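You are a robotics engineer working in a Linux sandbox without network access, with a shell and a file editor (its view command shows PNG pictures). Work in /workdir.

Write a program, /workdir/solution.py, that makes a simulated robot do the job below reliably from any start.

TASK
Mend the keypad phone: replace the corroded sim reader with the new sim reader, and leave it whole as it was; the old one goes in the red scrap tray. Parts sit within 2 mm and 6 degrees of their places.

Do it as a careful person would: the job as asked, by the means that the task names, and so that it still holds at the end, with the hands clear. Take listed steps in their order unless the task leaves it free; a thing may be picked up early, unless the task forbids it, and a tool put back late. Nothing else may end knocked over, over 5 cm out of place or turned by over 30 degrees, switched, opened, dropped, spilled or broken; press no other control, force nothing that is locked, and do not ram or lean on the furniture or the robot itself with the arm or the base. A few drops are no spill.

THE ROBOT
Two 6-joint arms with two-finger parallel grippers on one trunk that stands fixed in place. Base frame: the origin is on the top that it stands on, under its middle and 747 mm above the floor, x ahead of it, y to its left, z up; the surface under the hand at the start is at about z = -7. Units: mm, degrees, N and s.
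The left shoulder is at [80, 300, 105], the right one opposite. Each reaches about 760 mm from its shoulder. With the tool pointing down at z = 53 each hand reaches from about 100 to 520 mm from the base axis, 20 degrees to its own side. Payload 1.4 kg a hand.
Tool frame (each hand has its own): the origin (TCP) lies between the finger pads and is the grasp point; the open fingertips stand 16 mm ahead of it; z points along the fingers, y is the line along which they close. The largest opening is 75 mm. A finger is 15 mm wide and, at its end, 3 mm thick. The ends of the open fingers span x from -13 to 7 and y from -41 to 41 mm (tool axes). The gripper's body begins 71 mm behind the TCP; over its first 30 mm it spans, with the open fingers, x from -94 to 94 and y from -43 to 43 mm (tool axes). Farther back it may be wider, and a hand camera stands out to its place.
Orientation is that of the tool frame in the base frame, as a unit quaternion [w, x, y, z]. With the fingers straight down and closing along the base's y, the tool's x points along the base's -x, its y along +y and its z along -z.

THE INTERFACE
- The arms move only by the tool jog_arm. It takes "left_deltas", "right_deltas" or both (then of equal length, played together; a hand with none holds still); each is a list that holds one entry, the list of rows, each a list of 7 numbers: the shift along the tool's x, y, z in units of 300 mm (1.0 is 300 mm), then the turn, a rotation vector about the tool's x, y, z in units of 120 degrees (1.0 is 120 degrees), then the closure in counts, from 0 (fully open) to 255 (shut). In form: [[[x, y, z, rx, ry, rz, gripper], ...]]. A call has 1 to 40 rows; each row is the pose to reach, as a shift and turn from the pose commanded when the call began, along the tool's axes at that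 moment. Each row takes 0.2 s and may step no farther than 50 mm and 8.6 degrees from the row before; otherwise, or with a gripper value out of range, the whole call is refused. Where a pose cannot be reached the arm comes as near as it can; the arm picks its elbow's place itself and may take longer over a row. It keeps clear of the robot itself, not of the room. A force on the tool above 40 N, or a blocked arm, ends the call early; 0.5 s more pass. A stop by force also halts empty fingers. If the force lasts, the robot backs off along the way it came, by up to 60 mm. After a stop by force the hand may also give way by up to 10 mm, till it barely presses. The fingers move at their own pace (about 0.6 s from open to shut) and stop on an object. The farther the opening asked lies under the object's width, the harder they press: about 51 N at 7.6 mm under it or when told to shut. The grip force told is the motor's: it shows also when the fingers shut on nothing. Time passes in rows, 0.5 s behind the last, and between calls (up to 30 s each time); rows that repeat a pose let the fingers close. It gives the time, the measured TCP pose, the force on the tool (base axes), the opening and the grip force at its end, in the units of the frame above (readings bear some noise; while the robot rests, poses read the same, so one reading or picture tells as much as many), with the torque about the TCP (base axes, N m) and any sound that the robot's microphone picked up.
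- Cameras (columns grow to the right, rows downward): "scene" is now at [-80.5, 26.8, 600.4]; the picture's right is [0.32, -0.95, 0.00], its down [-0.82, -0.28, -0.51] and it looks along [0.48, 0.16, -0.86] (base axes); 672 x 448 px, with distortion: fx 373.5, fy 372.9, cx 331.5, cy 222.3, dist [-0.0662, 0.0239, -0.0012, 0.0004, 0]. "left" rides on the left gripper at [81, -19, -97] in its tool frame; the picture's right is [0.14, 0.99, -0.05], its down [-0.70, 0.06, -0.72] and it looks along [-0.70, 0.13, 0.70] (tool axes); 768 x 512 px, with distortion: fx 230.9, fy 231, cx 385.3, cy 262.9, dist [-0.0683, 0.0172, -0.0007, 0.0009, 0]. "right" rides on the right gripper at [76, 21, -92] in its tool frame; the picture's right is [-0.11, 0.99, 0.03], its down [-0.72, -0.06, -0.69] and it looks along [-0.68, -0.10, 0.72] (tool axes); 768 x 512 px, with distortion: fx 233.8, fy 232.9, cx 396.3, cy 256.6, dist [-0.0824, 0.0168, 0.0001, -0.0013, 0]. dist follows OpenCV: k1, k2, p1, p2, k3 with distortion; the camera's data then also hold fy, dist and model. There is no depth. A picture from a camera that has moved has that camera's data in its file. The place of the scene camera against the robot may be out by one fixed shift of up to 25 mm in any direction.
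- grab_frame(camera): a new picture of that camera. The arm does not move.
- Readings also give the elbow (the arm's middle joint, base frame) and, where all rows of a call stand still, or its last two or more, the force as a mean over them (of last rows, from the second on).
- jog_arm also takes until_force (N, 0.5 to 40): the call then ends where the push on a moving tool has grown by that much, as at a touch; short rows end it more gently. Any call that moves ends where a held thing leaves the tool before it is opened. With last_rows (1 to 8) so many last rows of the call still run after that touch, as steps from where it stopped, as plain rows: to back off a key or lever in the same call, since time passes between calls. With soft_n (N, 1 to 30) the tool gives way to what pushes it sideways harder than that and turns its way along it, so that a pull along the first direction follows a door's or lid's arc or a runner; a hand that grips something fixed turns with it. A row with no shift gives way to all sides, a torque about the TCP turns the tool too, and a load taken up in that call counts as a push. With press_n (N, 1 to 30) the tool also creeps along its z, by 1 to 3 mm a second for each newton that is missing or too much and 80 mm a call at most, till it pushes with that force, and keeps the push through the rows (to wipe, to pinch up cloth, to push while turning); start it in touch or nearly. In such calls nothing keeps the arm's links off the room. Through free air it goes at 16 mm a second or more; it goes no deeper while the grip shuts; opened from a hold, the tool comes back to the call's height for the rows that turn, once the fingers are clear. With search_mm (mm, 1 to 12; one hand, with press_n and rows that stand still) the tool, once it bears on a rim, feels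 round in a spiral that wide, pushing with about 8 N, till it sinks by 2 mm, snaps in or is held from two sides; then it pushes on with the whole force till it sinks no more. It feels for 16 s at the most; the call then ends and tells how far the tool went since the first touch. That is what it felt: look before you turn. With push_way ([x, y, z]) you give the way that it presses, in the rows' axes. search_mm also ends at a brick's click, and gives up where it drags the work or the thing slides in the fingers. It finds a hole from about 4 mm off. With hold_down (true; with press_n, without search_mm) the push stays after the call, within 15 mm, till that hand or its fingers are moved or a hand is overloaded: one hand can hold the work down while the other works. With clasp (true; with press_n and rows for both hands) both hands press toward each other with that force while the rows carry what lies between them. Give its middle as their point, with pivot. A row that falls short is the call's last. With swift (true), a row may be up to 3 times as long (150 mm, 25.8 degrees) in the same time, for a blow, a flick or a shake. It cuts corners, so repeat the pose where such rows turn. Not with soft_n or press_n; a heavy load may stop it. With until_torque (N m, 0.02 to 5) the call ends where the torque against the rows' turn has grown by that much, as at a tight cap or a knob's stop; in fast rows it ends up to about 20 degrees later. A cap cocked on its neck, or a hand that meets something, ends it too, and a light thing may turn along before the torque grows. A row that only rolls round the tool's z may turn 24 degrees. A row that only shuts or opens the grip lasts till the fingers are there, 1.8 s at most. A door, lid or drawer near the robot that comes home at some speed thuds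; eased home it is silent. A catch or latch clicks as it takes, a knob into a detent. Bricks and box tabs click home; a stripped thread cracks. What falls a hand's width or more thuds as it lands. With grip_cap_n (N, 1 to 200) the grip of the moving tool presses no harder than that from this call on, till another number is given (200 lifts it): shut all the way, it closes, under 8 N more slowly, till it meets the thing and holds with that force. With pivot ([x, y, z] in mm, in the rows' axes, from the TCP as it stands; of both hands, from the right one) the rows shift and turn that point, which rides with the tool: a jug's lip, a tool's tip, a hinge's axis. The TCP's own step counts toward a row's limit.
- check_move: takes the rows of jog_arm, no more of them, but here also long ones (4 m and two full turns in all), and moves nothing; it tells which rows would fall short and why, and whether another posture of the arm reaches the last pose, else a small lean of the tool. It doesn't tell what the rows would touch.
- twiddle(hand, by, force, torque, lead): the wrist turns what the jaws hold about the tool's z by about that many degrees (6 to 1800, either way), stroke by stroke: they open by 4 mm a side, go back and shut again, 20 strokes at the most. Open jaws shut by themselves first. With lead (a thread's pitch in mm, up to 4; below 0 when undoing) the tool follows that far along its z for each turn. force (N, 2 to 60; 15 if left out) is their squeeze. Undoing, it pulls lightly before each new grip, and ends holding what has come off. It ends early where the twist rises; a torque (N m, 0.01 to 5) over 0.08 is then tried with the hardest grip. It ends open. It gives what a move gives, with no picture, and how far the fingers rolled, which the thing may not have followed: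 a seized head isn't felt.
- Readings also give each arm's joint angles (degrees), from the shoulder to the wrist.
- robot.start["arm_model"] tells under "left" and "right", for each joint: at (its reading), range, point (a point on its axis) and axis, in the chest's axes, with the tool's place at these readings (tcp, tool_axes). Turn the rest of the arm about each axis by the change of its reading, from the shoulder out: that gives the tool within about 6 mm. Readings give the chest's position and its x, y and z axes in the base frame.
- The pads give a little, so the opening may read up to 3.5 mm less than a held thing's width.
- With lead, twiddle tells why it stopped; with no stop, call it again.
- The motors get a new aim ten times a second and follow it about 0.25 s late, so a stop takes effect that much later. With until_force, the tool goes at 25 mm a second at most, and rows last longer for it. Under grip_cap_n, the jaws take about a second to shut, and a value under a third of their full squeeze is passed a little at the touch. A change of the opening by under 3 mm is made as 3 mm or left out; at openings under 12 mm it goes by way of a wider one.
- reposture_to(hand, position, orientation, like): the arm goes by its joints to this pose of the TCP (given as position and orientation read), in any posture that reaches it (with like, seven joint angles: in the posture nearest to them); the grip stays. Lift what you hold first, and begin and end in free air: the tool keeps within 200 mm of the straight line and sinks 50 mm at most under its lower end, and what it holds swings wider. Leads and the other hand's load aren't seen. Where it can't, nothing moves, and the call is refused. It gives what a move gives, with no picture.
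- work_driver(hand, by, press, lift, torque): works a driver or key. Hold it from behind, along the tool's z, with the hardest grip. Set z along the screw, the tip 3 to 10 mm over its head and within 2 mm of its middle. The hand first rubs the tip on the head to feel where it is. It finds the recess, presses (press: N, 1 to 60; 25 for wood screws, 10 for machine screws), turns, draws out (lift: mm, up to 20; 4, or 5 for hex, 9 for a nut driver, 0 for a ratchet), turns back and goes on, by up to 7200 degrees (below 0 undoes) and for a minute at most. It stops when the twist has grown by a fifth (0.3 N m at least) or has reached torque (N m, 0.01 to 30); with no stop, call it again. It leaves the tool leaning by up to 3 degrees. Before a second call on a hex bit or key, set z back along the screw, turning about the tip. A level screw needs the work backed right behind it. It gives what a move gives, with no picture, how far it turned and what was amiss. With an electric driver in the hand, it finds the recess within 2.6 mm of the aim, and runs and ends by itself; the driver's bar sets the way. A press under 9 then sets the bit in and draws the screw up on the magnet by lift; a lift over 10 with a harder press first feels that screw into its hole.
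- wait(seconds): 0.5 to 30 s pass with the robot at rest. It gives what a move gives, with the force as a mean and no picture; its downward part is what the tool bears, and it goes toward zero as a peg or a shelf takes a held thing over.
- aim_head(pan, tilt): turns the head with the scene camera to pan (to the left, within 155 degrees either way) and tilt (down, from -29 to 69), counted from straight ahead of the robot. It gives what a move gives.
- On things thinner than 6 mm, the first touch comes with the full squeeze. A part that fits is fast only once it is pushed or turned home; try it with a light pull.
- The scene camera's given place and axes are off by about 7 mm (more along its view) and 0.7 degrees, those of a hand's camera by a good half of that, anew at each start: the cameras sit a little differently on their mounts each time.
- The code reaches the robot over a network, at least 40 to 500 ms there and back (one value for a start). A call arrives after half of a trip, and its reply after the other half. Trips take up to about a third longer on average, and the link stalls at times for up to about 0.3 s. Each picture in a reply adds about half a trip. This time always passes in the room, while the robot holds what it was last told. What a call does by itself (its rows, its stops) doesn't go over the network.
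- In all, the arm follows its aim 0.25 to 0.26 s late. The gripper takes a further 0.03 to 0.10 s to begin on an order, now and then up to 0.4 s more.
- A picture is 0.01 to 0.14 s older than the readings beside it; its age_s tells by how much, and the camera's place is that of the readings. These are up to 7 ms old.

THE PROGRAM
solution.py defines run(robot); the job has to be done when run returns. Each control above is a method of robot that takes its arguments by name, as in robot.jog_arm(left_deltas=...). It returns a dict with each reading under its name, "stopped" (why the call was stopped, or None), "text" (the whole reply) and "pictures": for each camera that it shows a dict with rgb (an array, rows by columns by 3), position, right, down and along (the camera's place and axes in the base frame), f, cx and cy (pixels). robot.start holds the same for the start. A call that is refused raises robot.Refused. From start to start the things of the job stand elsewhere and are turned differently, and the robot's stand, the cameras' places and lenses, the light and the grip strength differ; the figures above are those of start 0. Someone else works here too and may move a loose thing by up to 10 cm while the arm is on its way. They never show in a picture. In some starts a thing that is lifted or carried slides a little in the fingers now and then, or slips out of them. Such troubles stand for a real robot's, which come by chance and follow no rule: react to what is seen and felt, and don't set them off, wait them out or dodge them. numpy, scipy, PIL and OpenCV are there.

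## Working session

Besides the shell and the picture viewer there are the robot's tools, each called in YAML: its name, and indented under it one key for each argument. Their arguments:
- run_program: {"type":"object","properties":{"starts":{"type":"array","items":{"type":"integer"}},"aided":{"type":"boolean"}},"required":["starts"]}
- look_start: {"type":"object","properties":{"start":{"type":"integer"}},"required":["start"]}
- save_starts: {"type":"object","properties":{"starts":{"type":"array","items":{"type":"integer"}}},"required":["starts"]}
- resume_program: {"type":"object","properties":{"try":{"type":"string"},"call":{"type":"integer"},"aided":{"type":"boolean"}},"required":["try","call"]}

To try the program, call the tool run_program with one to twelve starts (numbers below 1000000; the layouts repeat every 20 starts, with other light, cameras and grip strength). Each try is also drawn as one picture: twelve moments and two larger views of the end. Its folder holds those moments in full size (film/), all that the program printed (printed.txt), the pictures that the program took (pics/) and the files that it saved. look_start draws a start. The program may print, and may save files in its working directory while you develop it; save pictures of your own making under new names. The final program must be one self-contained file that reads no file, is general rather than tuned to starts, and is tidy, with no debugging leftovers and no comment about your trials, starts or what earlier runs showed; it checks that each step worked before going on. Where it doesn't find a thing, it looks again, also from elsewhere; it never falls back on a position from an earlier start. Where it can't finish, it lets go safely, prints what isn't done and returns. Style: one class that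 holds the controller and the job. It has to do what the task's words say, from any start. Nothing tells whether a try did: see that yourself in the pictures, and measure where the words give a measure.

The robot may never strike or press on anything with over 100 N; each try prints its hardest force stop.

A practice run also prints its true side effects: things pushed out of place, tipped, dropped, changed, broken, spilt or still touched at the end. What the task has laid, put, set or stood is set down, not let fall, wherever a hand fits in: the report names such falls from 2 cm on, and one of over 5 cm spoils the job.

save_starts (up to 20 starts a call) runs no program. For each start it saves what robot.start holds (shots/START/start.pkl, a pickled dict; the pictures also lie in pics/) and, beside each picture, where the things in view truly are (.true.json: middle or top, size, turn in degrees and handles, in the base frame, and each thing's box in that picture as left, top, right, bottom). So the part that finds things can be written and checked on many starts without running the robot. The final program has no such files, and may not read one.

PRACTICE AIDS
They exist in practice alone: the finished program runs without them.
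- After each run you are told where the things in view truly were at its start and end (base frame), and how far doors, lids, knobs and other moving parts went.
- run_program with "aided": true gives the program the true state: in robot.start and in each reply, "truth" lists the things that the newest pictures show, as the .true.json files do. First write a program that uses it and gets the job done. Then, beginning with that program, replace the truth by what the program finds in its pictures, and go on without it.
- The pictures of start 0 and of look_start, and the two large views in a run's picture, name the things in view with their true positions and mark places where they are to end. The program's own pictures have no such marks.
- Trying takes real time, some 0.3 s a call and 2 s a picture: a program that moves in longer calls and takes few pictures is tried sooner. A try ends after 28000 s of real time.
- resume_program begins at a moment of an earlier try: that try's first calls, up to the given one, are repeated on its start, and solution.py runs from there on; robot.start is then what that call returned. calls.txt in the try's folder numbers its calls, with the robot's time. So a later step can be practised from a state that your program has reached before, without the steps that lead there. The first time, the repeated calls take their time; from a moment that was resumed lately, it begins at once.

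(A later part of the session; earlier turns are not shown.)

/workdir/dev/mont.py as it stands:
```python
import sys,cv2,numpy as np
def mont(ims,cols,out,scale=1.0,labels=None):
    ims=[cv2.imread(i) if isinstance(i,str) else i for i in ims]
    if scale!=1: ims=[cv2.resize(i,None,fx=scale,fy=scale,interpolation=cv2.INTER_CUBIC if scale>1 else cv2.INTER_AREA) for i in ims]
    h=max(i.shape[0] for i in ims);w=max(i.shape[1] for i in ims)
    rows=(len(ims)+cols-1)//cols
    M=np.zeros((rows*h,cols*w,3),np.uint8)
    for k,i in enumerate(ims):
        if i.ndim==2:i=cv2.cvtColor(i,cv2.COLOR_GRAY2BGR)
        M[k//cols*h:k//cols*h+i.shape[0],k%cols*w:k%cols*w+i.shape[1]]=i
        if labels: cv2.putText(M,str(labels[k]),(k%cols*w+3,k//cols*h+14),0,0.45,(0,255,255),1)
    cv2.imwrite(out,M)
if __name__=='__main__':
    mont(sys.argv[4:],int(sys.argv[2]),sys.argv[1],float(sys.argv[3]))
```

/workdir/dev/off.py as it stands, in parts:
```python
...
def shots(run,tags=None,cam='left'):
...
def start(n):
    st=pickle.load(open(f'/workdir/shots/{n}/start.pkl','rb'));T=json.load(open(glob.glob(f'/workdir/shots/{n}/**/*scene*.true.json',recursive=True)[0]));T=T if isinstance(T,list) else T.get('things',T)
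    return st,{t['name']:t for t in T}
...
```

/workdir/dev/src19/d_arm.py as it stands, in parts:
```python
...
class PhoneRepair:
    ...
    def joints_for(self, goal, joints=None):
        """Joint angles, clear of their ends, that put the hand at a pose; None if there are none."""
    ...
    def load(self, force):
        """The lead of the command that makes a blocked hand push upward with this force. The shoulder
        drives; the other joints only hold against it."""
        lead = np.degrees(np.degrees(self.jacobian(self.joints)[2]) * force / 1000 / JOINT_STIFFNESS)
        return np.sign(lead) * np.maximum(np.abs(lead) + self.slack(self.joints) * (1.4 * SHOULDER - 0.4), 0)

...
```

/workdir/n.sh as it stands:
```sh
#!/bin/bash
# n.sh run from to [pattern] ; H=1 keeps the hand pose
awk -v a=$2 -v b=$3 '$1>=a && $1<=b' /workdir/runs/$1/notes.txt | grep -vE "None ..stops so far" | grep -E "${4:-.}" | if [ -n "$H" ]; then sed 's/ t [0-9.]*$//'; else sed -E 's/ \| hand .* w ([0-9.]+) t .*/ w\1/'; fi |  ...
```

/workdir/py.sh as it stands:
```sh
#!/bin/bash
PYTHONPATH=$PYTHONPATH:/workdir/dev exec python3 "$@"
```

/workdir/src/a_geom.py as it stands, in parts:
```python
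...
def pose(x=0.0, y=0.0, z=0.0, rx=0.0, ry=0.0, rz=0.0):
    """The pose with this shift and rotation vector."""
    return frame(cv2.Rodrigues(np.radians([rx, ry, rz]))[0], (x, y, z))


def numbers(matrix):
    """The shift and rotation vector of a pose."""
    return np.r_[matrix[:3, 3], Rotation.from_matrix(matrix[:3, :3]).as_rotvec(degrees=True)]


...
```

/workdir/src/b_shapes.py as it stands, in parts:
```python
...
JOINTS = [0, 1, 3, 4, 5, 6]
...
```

```bash
cd /workdir && ls runs | tail -14; H=1 ./n.sh 021_start434 0 9999 | grep -v " look " | tail -70; cat dev/trial.py; cat dev/off.py
```

```text
020_start250
020_start255
021_start239
021_start245
021_start316
021_start400
021_start401
021_start403
021_start409
021_start413
021_start417
021_start419
021_start428
021_start434
81 see battery 0.87 1.35 0.00 [-21.05 111.61 3.73 0.28 1.16 0.37] [-0.13 0.43 -0.43 0.28 1.16 0.09] | hand [-22.60 112.14 15.85 0.80 1.17 0.36] F [0.0, 0.4, -1.0] w 46.10
85 phone 0.96 [-2.17 -1.98 -0.00 0.03 0.18 -0.31] | hand [-14.30 -0.39 49.01 -0.24 -0.07 -0.20] F [0.5, -1.6, 0.6] w 35.00
85 see old reader 0.99 1.15 0.62 [-13.47 0.07 30.94 0.05 -0.05 0.04] [-0.04 0.07 0.00 0.05 -0.05 0.04] | hand [-14.30 -0.39 49.01 -0.24 -0.07 -0.20] F [0.5, -1.6, 0.6] w 35.00
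95 phone 0.96 [1.69 2.06 0.15 -0.10 -0.15 0.32] | hand [-11.63 2.48 30.97 -0.59 0.25 0.18] F [-3.5, 4.5, 3.3] w 3.90
95 top old reader 0.03 [1.85 2.41 0.03 -0.64 0.31 0.14] | hand [-11.63 2.48 30.97 -0.59 0.25 0.18] F [-3.5, 4.5, 3.3] w 3.90
96 gauge 0.03 | hand [-13.24 0.33 30.82 -0.54 0.34 -0.14] F [-0.1, 1.8, -2.1] w 3.90
97 phone 0.96 [1.62 2.18 0.15 -0.05 -0.09 0.33] | hand [-11.63 2.51 30.97 -0.59 0.25 0.19] F [-0.1, 1.8, -2.1] w 3.90
105 phone 0.97 [-0.52 -0.98 -0.05 0.03 0.00 -0.24] | hand [-14.36 -0.79 35.05 -0.23 0.09 -0.32] F [-1.6, 0.5, -0.5] w 20.90
108 phone 0.97 [0.22 -0.63 0.00 -0.13 -0.06 0.17] | hand [-12.64 -0.74 34.72 -0.02 -0.39 0.23] F [-2.4, 2.2, -0.5] w 20.90
108 servo [0.21 -0.31 -0.22 0.32 0.07 0.20] | hand [-12.64 -0.74 34.72 -0.02 -0.39 0.23] F [-2.4, 2.2, -0.5] w 20.90
112 phone 0.97 [-0.39 0.23 0.45 0.04 0.04 -0.01] | hand [-13.71 0.09 28.29 0.59 0.40 0.23] F [-2.4, 3.9, 3.3] w 20.90
112 rails [-0.24 0.01 -2.65 0.54 0.46 0.19] | hand [-13.71 0.09 28.29 0.59 0.40 0.23] F [-2.4, 3.9, 3.3] w 20.90
113 grip old reader 18.90 2.60 | hand [-13.98 -0.15 28.32 0.56 0.43 0.20] F [-1.0, 2.8, -0.3] w 18.40
114 phone 0.97 [0.24 0.06 -0.01 -0.04 0.00 0.03] | hand [-13.74 -0.10 28.31 0.53 0.43 0.24] F [-1.0, 2.8, -0.3] w 18.40
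114 hold [0.25 0.19 2.64 -0.53 -0.43 -0.20] | hand [-13.74 -0.10 28.31 0.53 0.43 0.24] F [-1.0, 2.8, -0.3] w 18.40
114 held 0.70 [-0.42 -0.00 2.88 -0.12 -3.44 0.27] free [-0.92 -0.00 3.60 -0.23 -5.28 1.09] | hand [-13.74 -0.10 28.31 0.53 0.43 0.24] F [-1.0, 2.8, -0.3] w 18.40
116 pulled 6 | hand [-12.42 -1.67 38.23 -0.44 -0.69 0.22] F [1.2, 0.0, -0.6] w 18.40
118 held 0.90 [-0.52 -0.00 2.97 -0.07 -4.36 0.15] free [-1.39 -0.00 4.13 -0.17 -7.10 0.30] | hand [-12.08 -1.92 46.56 -0.43 -0.70 0.22] F [-1.2, 1.6, 0.1] w 18.40
118 phone 0.95 [0.12 0.51 -0.79 0.12 0.09 0.00] | hand [-11.95 -1.41 45.77 -0.31 -0.61 0.22] F [-1.2, 1.6, 0.1] w 18.40
123 held 0.94 [-0.59 -0.00 2.92 0.02 -3.95 -0.06] free [-1.35 -0.00 3.96 0.02 -6.44 -0.05] | hand [3.98 -172.86 46.67 -17.30 -5.89 37.35] F [1.6, -1.7, 1.5] w 18.40
123 tray [8.30 -182.59 0.00 0.00 0.00 0.00] [9.31 -180.67 0.00 0.00 0.00 0.00] | hand [3.98 -172.86 46.67 -17.30 -5.89 37.35] F [1.6, -1.7, 1.5] w 18.40
127 scrapped | hand [2.98 -171.24 6.53 -15.89 -5.30 37.43] F [-4.9, 6.8, 4.4] w 18.40
131 see old reader 1.00 1.16 0.60 [2.41 -172.15 8.34 0.21 -0.65 37.74] [0.40 -1.20 -1.00 0.41 -0.53 -1.00] | hand [5.88 -176.17 72.55 -17.03 -5.52 37.54] F [0.7, -1.8, 1.6] w 33.30
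135 recognise new reader [1.35 1.35 1.35 0.54 0.45] [-109.80 168.12 19.97 -1.21 0.37 17.90] | hand [-23.97 179.05 61.58 0.18 0.11 0.01] F [-2.0, 1.0, -0.7] w 75.00
139 see new reader 0.98 1.32 0.00 [-108.92 171.20 18.37 -0.54 1.25 18.27] [0.88 3.07 -1.60 0.52 0.97 0.36] | hand [-109.51 167.38 34.63 0.14 0.04 17.82] F [-0.2, -0.4, -0.1] w 35.00
146 top new reader 0.45 [-0.15 0.03 0.45 0.63 -1.19 0.15] | hand [-109.06 171.18 18.82 0.27 0.17 18.41] F [-3.4, 2.2, 3.8] w 5.30
151 servo [0.50 -0.42 -0.16 0.07 0.43 -0.34] | hand [-108.69 170.63 16.21 0.14 0.41 17.92] F [-1.0, 1.1, -0.8] w 30.30
152 grip new reader 18.90 2.45 | hand [-108.68 170.67 16.20 0.15 0.41 17.92] F [-0.9, 1.1, 0.3] w 18.40
153 hold [-0.39 0.53 2.62 -0.21 -0.38 0.34] | hand [-108.68 170.67 16.20 0.15 0.41 17.92] F [-0.9, 1.1, 0.3] w 18.40
153 held 0.93 [-1.08 -0.11 2.56 0.33 -0.59 -0.47] free [-0.94 -0.09 2.36 1.16 -0.70 -0.54] | hand [-108.68 170.67 16.20 0.15 0.41 17.92] F [-0.9, 1.1, 0.3] w 18.40
155 held 0.90 [-1.19 -0.13 2.65 0.30 -0.01 -0.47] free [-1.29 -0.14 2.78 0.96 0.30 -0.51] | hand [-108.38 170.37 46.76 0.24 0.58 17.92] F [0.3, -0.4, -0.7] w 18.40
158 held 0.98 [-1.13 -0.12 2.64 0.32 -0.30 -0.29] free [-1.19 -0.13 2.73 1.15 -0.25 -0.19] | hand [-10.81 -0.96 41.16 -0.95 -0.93 0.60] F [-3.0, 2.4, -0.8] w 18.40
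158 phone 0.95 [-0.96 -0.61 0.29 -0.06 0.05 -0.10] | hand [-11.77 -1.57 41.44 -1.01 -0.88 0.50] F [-3.0, 2.4, -0.8] w 18.40
165 held 1.00 [-1.01 -0.09 2.51 0.36 -0.56 -0.30] free [-0.73 -0.05 2.13 1.27 -0.87 -0.17] | hand [-9.70 -1.77 35.80 -0.01 -0.22 -0.17] F [-3.4, 4.2, -1.7] w 18.40
165 phone 0.96 [0.75 0.66 -0.03 0.06 -0.13 -0.04] | hand [-8.95 -1.11 35.77 0.05 -0.35 -0.21] F [-3.4, 4.2, -1.7] w 18.40
168 held 0.95 [-1.09 -0.11 2.56 0.32 -0.27 -0.42] free [-0.93 -0.08 2.36 1.14 -0.32 -0.43] | hand [-11.95 -0.47 34.19 0.25 0.56 -0.10] F [-5.5, 4.6, -2.7] w 18.40
168 phone 0.97 [0.27 -0.31 -0.39 -0.07 -0.04 -0.02] | hand [-11.67 -0.78 33.80 0.18 0.52 -0.12] F [-5.5, 4.6, -2.7] w 18.40
172 held 0.98 [-1.15 -0.12 2.66 0.30 -0.14 -0.36] free [-1.20 -0.13 2.73 1.07 0.01 -0.37] | hand [-11.82 -0.47 33.16 0.50 0.77 0.17] F [-2.4, 3.2, -1.5] w 18.40
172 phone 0.97 [0.03 -0.23 0.62 -0.05 -0.05 0.13] | hand [-11.80 -0.70 33.79 0.45 0.72 0.30] F [-2.4, 3.2, -1.5] w 18.40
172 servo [0.02 -0.44 0.81 1.00 0.92 -0.06] | hand [-11.80 -0.70 33.79 0.45 0.72 0.30] F [-2.4, 3.2, -1.5] w 18.40
172 entry new reader [0.52 -0.85 5.52 0.75 0.58 -0.07] | hand [-11.80 -0.70 33.79 0.45 0.72 0.30] F [-2.4, 3.2, -1.5] w 18.40
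176 held 0.99 [-1.16 -0.13 2.72 0.29 -0.41 -0.33] free [-1.34 -0.16 2.96 0.92 -0.29 -0.29] | hand [-12.44 -0.22 28.37 0.91 1.36 0.31] F [-6.0, 4.5, 2.8] w 18.40
176 phone 0.96 [-0.18 0.14 0.18 0.04 0.01 -0.00] | hand [-12.62 -0.08 28.55 0.95 1.38 0.31] F [-6.0, 4.5, 2.8] w 18.40
176 sunk new reader [-0.29 -0.26 0.36 1.24 0.97 -0.03] | hand [-12.62 -0.08 28.55 0.95 1.38 0.31] F [-6.0, 4.5, 2.8] w 18.40
177 press 7 | hand [-12.68 0.10 28.46 1.02 1.42 0.31] F [-5.5, 5.7, 5.0] w 18.40
179 held 0.99 [-1.10 -0.11 2.61 0.28 -0.34 -0.32] free [-1.08 -0.11 2.59 0.93 -0.33 -0.25] | hand [-12.73 0.04 28.47 1.00 1.43 0.31] F [0.9, -0.3, 0.9] w 18.40
179 phone 0.97 [0.08 -0.16 0.08 0.01 0.03 -0.00] | hand [-12.65 -0.12 28.55 1.02 1.47 0.30] F [0.9, -0.3, 0.9] w 18.40
179 pressed new reader False [-0.25 -0.28 0.25 1.30 1.13 -0.02] | hand [-12.65 -0.12 28.55 1.02 1.47 0.30] F [0.9, -0.3, 0.9] w 18.40
185 phone 0.97 [-0.36 -0.59 -0.88 0.09 -0.03 -0.27] | hand [-14.62 1.25 36.67 0.98 0.93 -0.06] F [3.0, -2.7, -1.5] w 33.30
185 see new reader 0.88 1.19 0.00 [-13.74 -0.09 31.10 0.11 0.33 -0.07] [-0.07 0.19 -0.09 0.11 0.33 -0.06] | hand [-14.62 1.25 36.67 0.98 0.93 -0.06] F [3.0, -2.7, -1.5] w 33.30
192 phone 0.96 [-0.67 0.29 0.35 -0.04 0.10 -0.01] | hand [-14.07 -0.22 30.95 0.20 0.39 -0.30] F [-5.2, 3.7, 2.3] w 4.10
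192 top new reader -0.16 [-0.32 -0.13 -0.16 0.09 0.06 -0.23] | hand [-14.07 -0.22 30.95 0.20 0.39 -0.30] F [-5.2, 3.7, 2.3] w 4.10
193 fitted new reader False 0.25 [-0.21 -0.07 0.01 0.11 0.33 -0.07] | hand [-13.74 -0.50 30.47 0.23 0.28 -0.32] F [1.2, -0.3, -1.5] w 4.10
197 see battery 0.91 1.43 0.00 [-20.20 109.29 2.15 1.12 4.96 0.30] [0.85 -2.33 -1.58 0.82 3.80 -0.07] | hand [-20.03 109.17 18.69 -0.02 -0.32 0.28] F [-1.2, 0.0, 0.0] w 48.80
203 top battery 1.98 [0.68 0.19 1.98 -0.13 -0.25 0.14] | hand [-19.35 109.45 4.07 0.99 4.71 0.44] F [-3.1, 2.2, 2.8] w 4.10
209 servo [0.54 -0.21 0.20 -0.16 -0.36 0.04] | hand [-21.28 108.96 0.35 0.95 4.60 0.34] F [-3.6, 2.3, -0.1] w 43.20
210 grip battery 32.43 4 | hand [-21.28 108.96 0.35 0.95 4.60 0.34] F [-3.8, 2.5, -0.1] w 32.00
211 hold [-0.50 0.20 3.75 0.17 0.36 -0.04] | hand [-21.28 108.96 0.35 0.95 4.60 0.34] F [-3.8, 2.5, -0.1] w 32.00
211 held 0.87 [1.18 -0.04 2.76 0.19 -0.04 0.45] free [1.88 0.11 1.78 0.54 -0.65 0.62] | hand [-21.28 108.96 0.35 0.95 4.60 0.34] F [-3.8, 2.5, -0.1] w 32.00
213 held 0.82 [-0.77 -0.07 3.61 -0.09 -4.00 0.37] free [-0.59 -0.03 3.34 -0.05 -4.26 0.40] | hand [-20.17 108.12 45.87 1.15 5.04 0.35] F [3.6, -2.4, 0.3] w 32.00
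213 TROUBLE battery the phone is out of reach | hand [-20.17 108.12 45.87 1.15 5.04 0.35] F [3.6, -2.4, 0.3] w 32.00
214 TROUBLE battery the phone is out of reach | hand [-19.81 107.96 46.21 1.12 4.98 0.34] F [-1.1, 1.5, 0.0] w 32.00
215 TROUBLE battery the phone is out of reach | hand [-19.85 107.97 46.22 1.12 4.98 0.34] F [-1.1, 0.3, -0.4] w 32.00
216 TROUBLE battery the phone is out of reach | hand [-19.85 107.97 46.22 1.12 4.98 0.34] F [-0.8, 0.6, 0.4] w 32.00
217 TROUBLE battery the phone is out of reach | hand [-19.85 107.97 46.22 1.12 4.98 0.34] F [-0.7, 0.7, -0.3] w 32.00
218 TROUBLE battery the phone is out of reach | hand [-19.85 107.97 46.22 1.12 4.98 0.34] F [-1.1, 0.4, 0.2] w 32.00
219 TROUBLE battery the phone is out of reach | hand [-19.85 107.97 46.22 1.12 4.98 0.34] F [-1.0, -0.1, -0.8] w 32.00
226 held 0.87 [-0.89 -0.20 3.76 -0.34 -3.55 0.06] free [-0.79 -0.18 3.61 -0.52 -3.70 0.01] | hand [-18.55 109.71 11.80 0.25 3.79 -0.33] F [0.3, -0.6, 0.8] w 32.00
230 parked [-22.81 111.16 4.17 0.78 2.25 -0.25] | hand [-22.30 111.43 0.35 1.12 5.79 -0.29] F [-1.0, 0.9, 3.3] w 32.00
233 see battery 0.86 1.34 0.03 [-23.44 111.37 3.70 0.32 1.61 -0.20] [-0.63 0.20 -0.48 0.33 1.61 0.03] | hand [-21.11 110.87 15.56 1.26 6.07 -0.29] F [3.8, -1.9, 0.0] w 46.10


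import pickle, time, traceback
np.set_printoptions(precision=2, suppress=True, linewidth=250)
NOTES = []


def fmt(a):
    if isinstance(a, np.ndarray): return '[' + ' '.join('%.2f' % x for x in a.ravel()) + ']'
    return '%.2f' % a if isinstance(a, float) else str(a)


class Tap:
    def __init__(s, robot):
        s.r = robot; s.start = robot.start; s.Refused = robot.Refused; s.log = [('start', robot.start)]; s.truth = {}; s.job = None
    def __getattr__(s, name):
        def call(**kw):
            rep = getattr(s.r, name)(**kw); r = dict(rep); r['call'] = name
            r['state'] = pickle.dumps({k: v for k, v in vars(s.job).items() if k not in ('robot', 'reply')})
            r['pictures'] = {c: {**p, 'rgb': cv2.imencode('.png', np.asarray(p['rgb']))[1]} for c, p in (rep.get('pictures') or {}).items()}
            tag = '/'.join(f.name for f in traceback.extract_stack() if hasattr(PhoneRepair, f.name) and f.name not in ('run', 'jog', 'drive', 'snap'))
            s.log.append((tag, r))
            x = [l for l in rep['text'].split('\n') if not l.startswith(('left_', 'right_', 'left joints', 'right joints', 'chest', 'head', 'time', 'taken', 'every row', 'stops so far'))]
            if x or rep['stopped']: NOTES.append(f"{len(s.log) - 1} ! {tag} {rep['stopped']} {x}")
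            return rep
        return call


def note(s, *a):
    NOTES.append(' '.join(map(fmt, (len(s.robot.log) - 1, *a, '| hand', numbers(s.hand), 'F', s.reply['left_ft_force'], 'w', s.opening, 't', s.reply['time_s']))))


PhoneRepair.note = note


def run(robot):
    t = Tap(robot); s = t.job = PhoneRepair(t)
    try:
        s.run()
    except Exception:
        print(traceback.format_exc()[-300:])
    finally:
        pickle.dump(t.log, open('log.pkl', 'wb')); open('notes.txt', 'w').write('\n'.join(NOTES) + '\n')
"""offline access to logged runs"""
import sys,glob,pickle,os
os.environ.setdefault('OMP_NUM_THREADS','1')
sys.path.insert(0,'/workdir/dev')
for _f in sorted(glob.glob('/workdir/src/*.py')): pass
exec(''.join(open(f).read() for f in sorted(glob.glob('/workdir/src/*.py'))))
from mont import mont
np.set_printoptions(precision=2,suppress=True,linewidth=200)
PhoneRepair.note=lambda s,*a:print(*[round(x,2) if isinstance(x,float) else x for x in a]) if getattr(s,'loud',0) else None
class Fake:
    def __init__(s,start):s.start=start;s.pic=start
    def grab_frame(s,camera):
        p=s.pic['pictures'][camera]
        return {'pictures':{camera:{**p,'rgb':cv2.imdecode(p['rgb'],1) if p['rgb'].ndim<3 else p['rgb']}}}
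    def aim_head(s,**k):pass
def shots(run,tags=None,cam='left'):
    log=pickle.load(open(f'/workdir/runs/{run}/log.pkl','rb'));out=[];truth={}
    for i,(tag,r) in enumerate(log):
        if 'left_position' in r:last=r
        for t in r.get('truth') or []:truth[t['name']]=t
        if r.get('call')=='grab_frame' and cam in r['pictures'] and (tags is None or (i in tags if isinstance(tags,(list,range)) else tags in tag)):
            j=PhoneRepair(Fake(log[0][1]));j.robot.pic=r;vars(j).update(pickle.loads(r['state']));j.reply=last;j.tag=tag;j.i=i;j.truth=dict(truth);j.run_name=run
            out.append(j)
    return out
def runs(n):return sorted((os.path.basename(d) for d in glob.glob(f'/workdir/runs/{n:03d}_*')),key=lambda r:int(r.split('start')[1]))
def ortho(v,P,z,x0,x1,y0,y1,res,gain=1,step=10):
    xs=np.arange(x0,x1,1/res);ys=np.arange(y1,y0,-1/res);G=np.stack([*np.meshgrid(xs,ys),np.full((len(ys),len(xs)),z)],-1)
    im=np.ascontiguousarray(np.clip(255*(np.maximum(sample(v.rgb,project(v,apply(inv(v.camera)@P,G))),0)/255)**(1/gain),0,255).astype(np.uint8)[...,::-1])
    if step:
      for x in np.arange(np.ceil(x0/step)*step,x1,step):
        cv2.putText(im,'%d'%x,(int((x-x0)*res)-8,10),0,.35,(0,255,255))
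        for y in np.arange(np.ceil(y0/step)*step,y1,step):
            cv2.circle(im,(int(round((x-x0)*res)),int(round((y1-y)*res))),1,(255,0,255),-1);cv2.putText(im,'%d'%y,(0,int((y1-y)*res)+3),0,.35,(0,255,255))
    return im
def draw(v,pts=(),crop=None,k=2,gain=1):
    im=np.ascontiguousarray((255*(v.rgb/255)**(1/gain)).astype(np.uint8)[...,::-1])
    x0,y0,x1,y1=[int(c) for c in crop] if crop is not None else (0,0,*v.size)
    im=cv2.warpAffine(im,np.array([[k,0,k*(.5-x0)-.5],[0,k,k*(.5-y0)-.5]]),(int((x1-x0)*k),int((y1-y0)*k)),flags=cv2.INTER_CUBIC)
    for U,c in zip(pts,[(0,255,255),(255,0,255),(0,0,255),(255,255,0),(0,255,0)]*3):
        for u in U:
            if abs(u).max()<3000:cv2.circle(im,tuple(int(round(x)) for x in((u-(x0,y0)+.5)*k-.5)*8),8,c,-1,cv2.LINE_AA,3)
    return im
def around(v,p,a,b=None):
    c=project(v,apply(inv(v.camera),p));b=b or a;return(c[0]-a,c[1]-b,c[0]+a,c[1]+b)
def S(k):return np.diag([k,k,k,1.])
import json,time
def start(n):
    st=pickle.load(open(f'/workdir/shots/{n}/start.pkl','rb'));T=json.load(open(glob.glob(f'/workdir/shots/{n}/**/*scene*.true.json',recursive=True)[0]));T=T if isinstance(T,list) else T.get('things',T)
    return st,{t['name']:t for t in T}
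STARTS=sorted(int(d) for d in os.listdir('/workdir/shots'))
```

```bash
cd /workdir && cat > dev/t434.py <<'E'
from off import *
j=shots('021_start434',[213])[0]
log=pickle.load(open('/workdir/runs/021_start434/log.pkl','rb'))
vars(j).update(pickle.loads(log[214][1]['state']))
print(np.array(j.robot.start['arm_model']['left']['range'])[JOINTS], j.offsets, numbers(j.base), numbers(j.in_hand))
for ry in (0,2,4,6,8):
  for z in (33,40,46,50,60):
    q=j.joints_for(pose(-13,0,z,ry=ry)); print(ry,z,q)
for i in range(212,222): print(i,log[i][0],log[i][1]['call'])
E
./py.sh dev/t434.py; H=1 ./n.sh 021_start434 60 84
```

```text
[[-148.  173.]
 [ -88.  118.]
 [   2.  175.]
 [ -88.   88.]
 [   2.  178.]
 [-118.  118.]] [ 0.08  0.58 -0.63 -3.15 -0.86 -0.1 ] [-350.66  -33.19    6.43    0.33   -0.26    7.89] [-0.77 -0.07  3.61 -0.09 -4.    0.37]
0 33 [44.24 43.18 64.05 75.98 90.43 36.84]
0 40 [44.23 43.09 62.62 77.51 90.43 36.83]
0 46 [44.23 43.05 61.32 78.84 90.43 36.83]
0 50 [44.22 43.05 60.42 79.75 90.43 36.82]
0 60 [44.21 43.13 58.01 82.08 90.43 36.81]
2 33 [43.77 45.3  60.75 78.78 89.25 36.34]
2 40 [43.76 45.24 59.26 80.33 89.25 36.33]
2 46 [43.75 45.24 57.9  81.69 89.25 36.33]
2 50 [43.75 45.27 56.95 82.61 89.25 36.32]
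2 60 None
4 33 [43.31 47.54 57.26 81.67 88.09 35.82]
4 40 [43.3  47.53 55.68 83.26 88.09 35.81]
4 46 None
4 50 None
4 60 None
6 33 None
6 40 None
6 46 None
6 50 None
6 60 None
8 33 None
8 40 None
8 46 None
8 50 None
8 60 None
212 shift/pick/take/rise/glide jog_arm
213 shift/pick/take/look grab_frame
214 shift/recover jog_arm
215 shift/recover jog_arm
216 shift/recover jog_arm
217 shift/recover jog_arm
218 shift/recover jog_arm
219 shift/recover jog_arm
220 shift/recover jog_arm
221 withdraw/park/travel/route/can_follow check_move
65 phone 0.97 [-0.39 -0.61 -0.09 -0.12 -0.01 0.06] | hand [-14.63 -0.13 32.10 -0.10 0.70 0.27] F [-5.3, 4.1, -3.0] w 43.90
65 servo [-1.25 -0.14 -0.23 -0.10 0.70 0.12] | hand [-14.63 -0.13 32.10 -0.10 0.70 0.27] F [-5.3, 4.1, -3.0] w 43.90
66 grip battery 32.43 4 | hand [-14.57 0.08 32.03 -0.08 0.71 0.30] F [-4.4, 5.1, -0.2] w 32.10
67 phone 0.97 [-0.05 0.07 0.13 0.06 0.02 -0.04] | hand [-14.62 0.15 32.16 -0.02 0.72 0.26] F [-4.4, 5.1, -0.2] w 32.10
67 hold [1.19 -0.14 4.18 0.02 -0.72 -0.10] | hand [-14.62 0.15 32.16 -0.02 0.72 0.26] F [-4.4, 5.1, -0.2] w 32.10
67 held 0.82 [1.33 0.04 4.05 0.50 -1.18 0.28] free [1.61 0.09 3.69 0.89 -1.36 0.48] | hand [-14.62 0.15 32.16 -0.02 0.72 0.26] F [-4.4, 5.1, -0.2] w 32.10
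70 ! shift/pick/take/pull None ['heard: pop']
70 pulled 9 | hand [-10.97 -2.43 50.73 -1.80 -1.51 0.30] F [-0.3, 0.2, -2.3] w 32.00
71 held 0.78 [0.89 -0.21 4.41 0.36 0.45 -0.17] free [0.79 -0.07 4.54 1.28 0.48 0.41] | hand [-10.97 -2.43 50.73 -1.80 -1.51 0.30] F [-0.3, 0.2, -2.3] w 32.00
71 phone 0.95 [0.09 -0.24 0.07 0.05 -0.06 -0.07] | hand [-10.88 -2.68 50.80 -1.75 -1.57 0.23] F [-0.3, 0.2, -2.3] w 32.00
75 held 0.92 [0.52 -0.23 3.06 -0.04 1.28 -0.04] free [0.94 -0.15 2.47 0.04 0.95 0.01] | hand [-19.98 109.84 8.15 -0.10 -0.71 0.20] F [0.3, -0.7, -0.2] w 32.00
78 parked [-20.93 111.18 4.16 0.39 1.64 0.27] | hand [-21.47 111.43 1.10 0.43 0.36 0.31] F [-4.8, 3.3, 3.4] w 32.00
81 see battery 0.87 1.35 0.00 [-21.05 111.61 3.73 0.28 1.16 0.37] [-0.13 0.43 -0.43 0.28 1.16 0.09] | hand [-22.60 112.14 15.85 0.80 1.17 0.36] F [0.0, 0.4, -1.0] w 46.10
```

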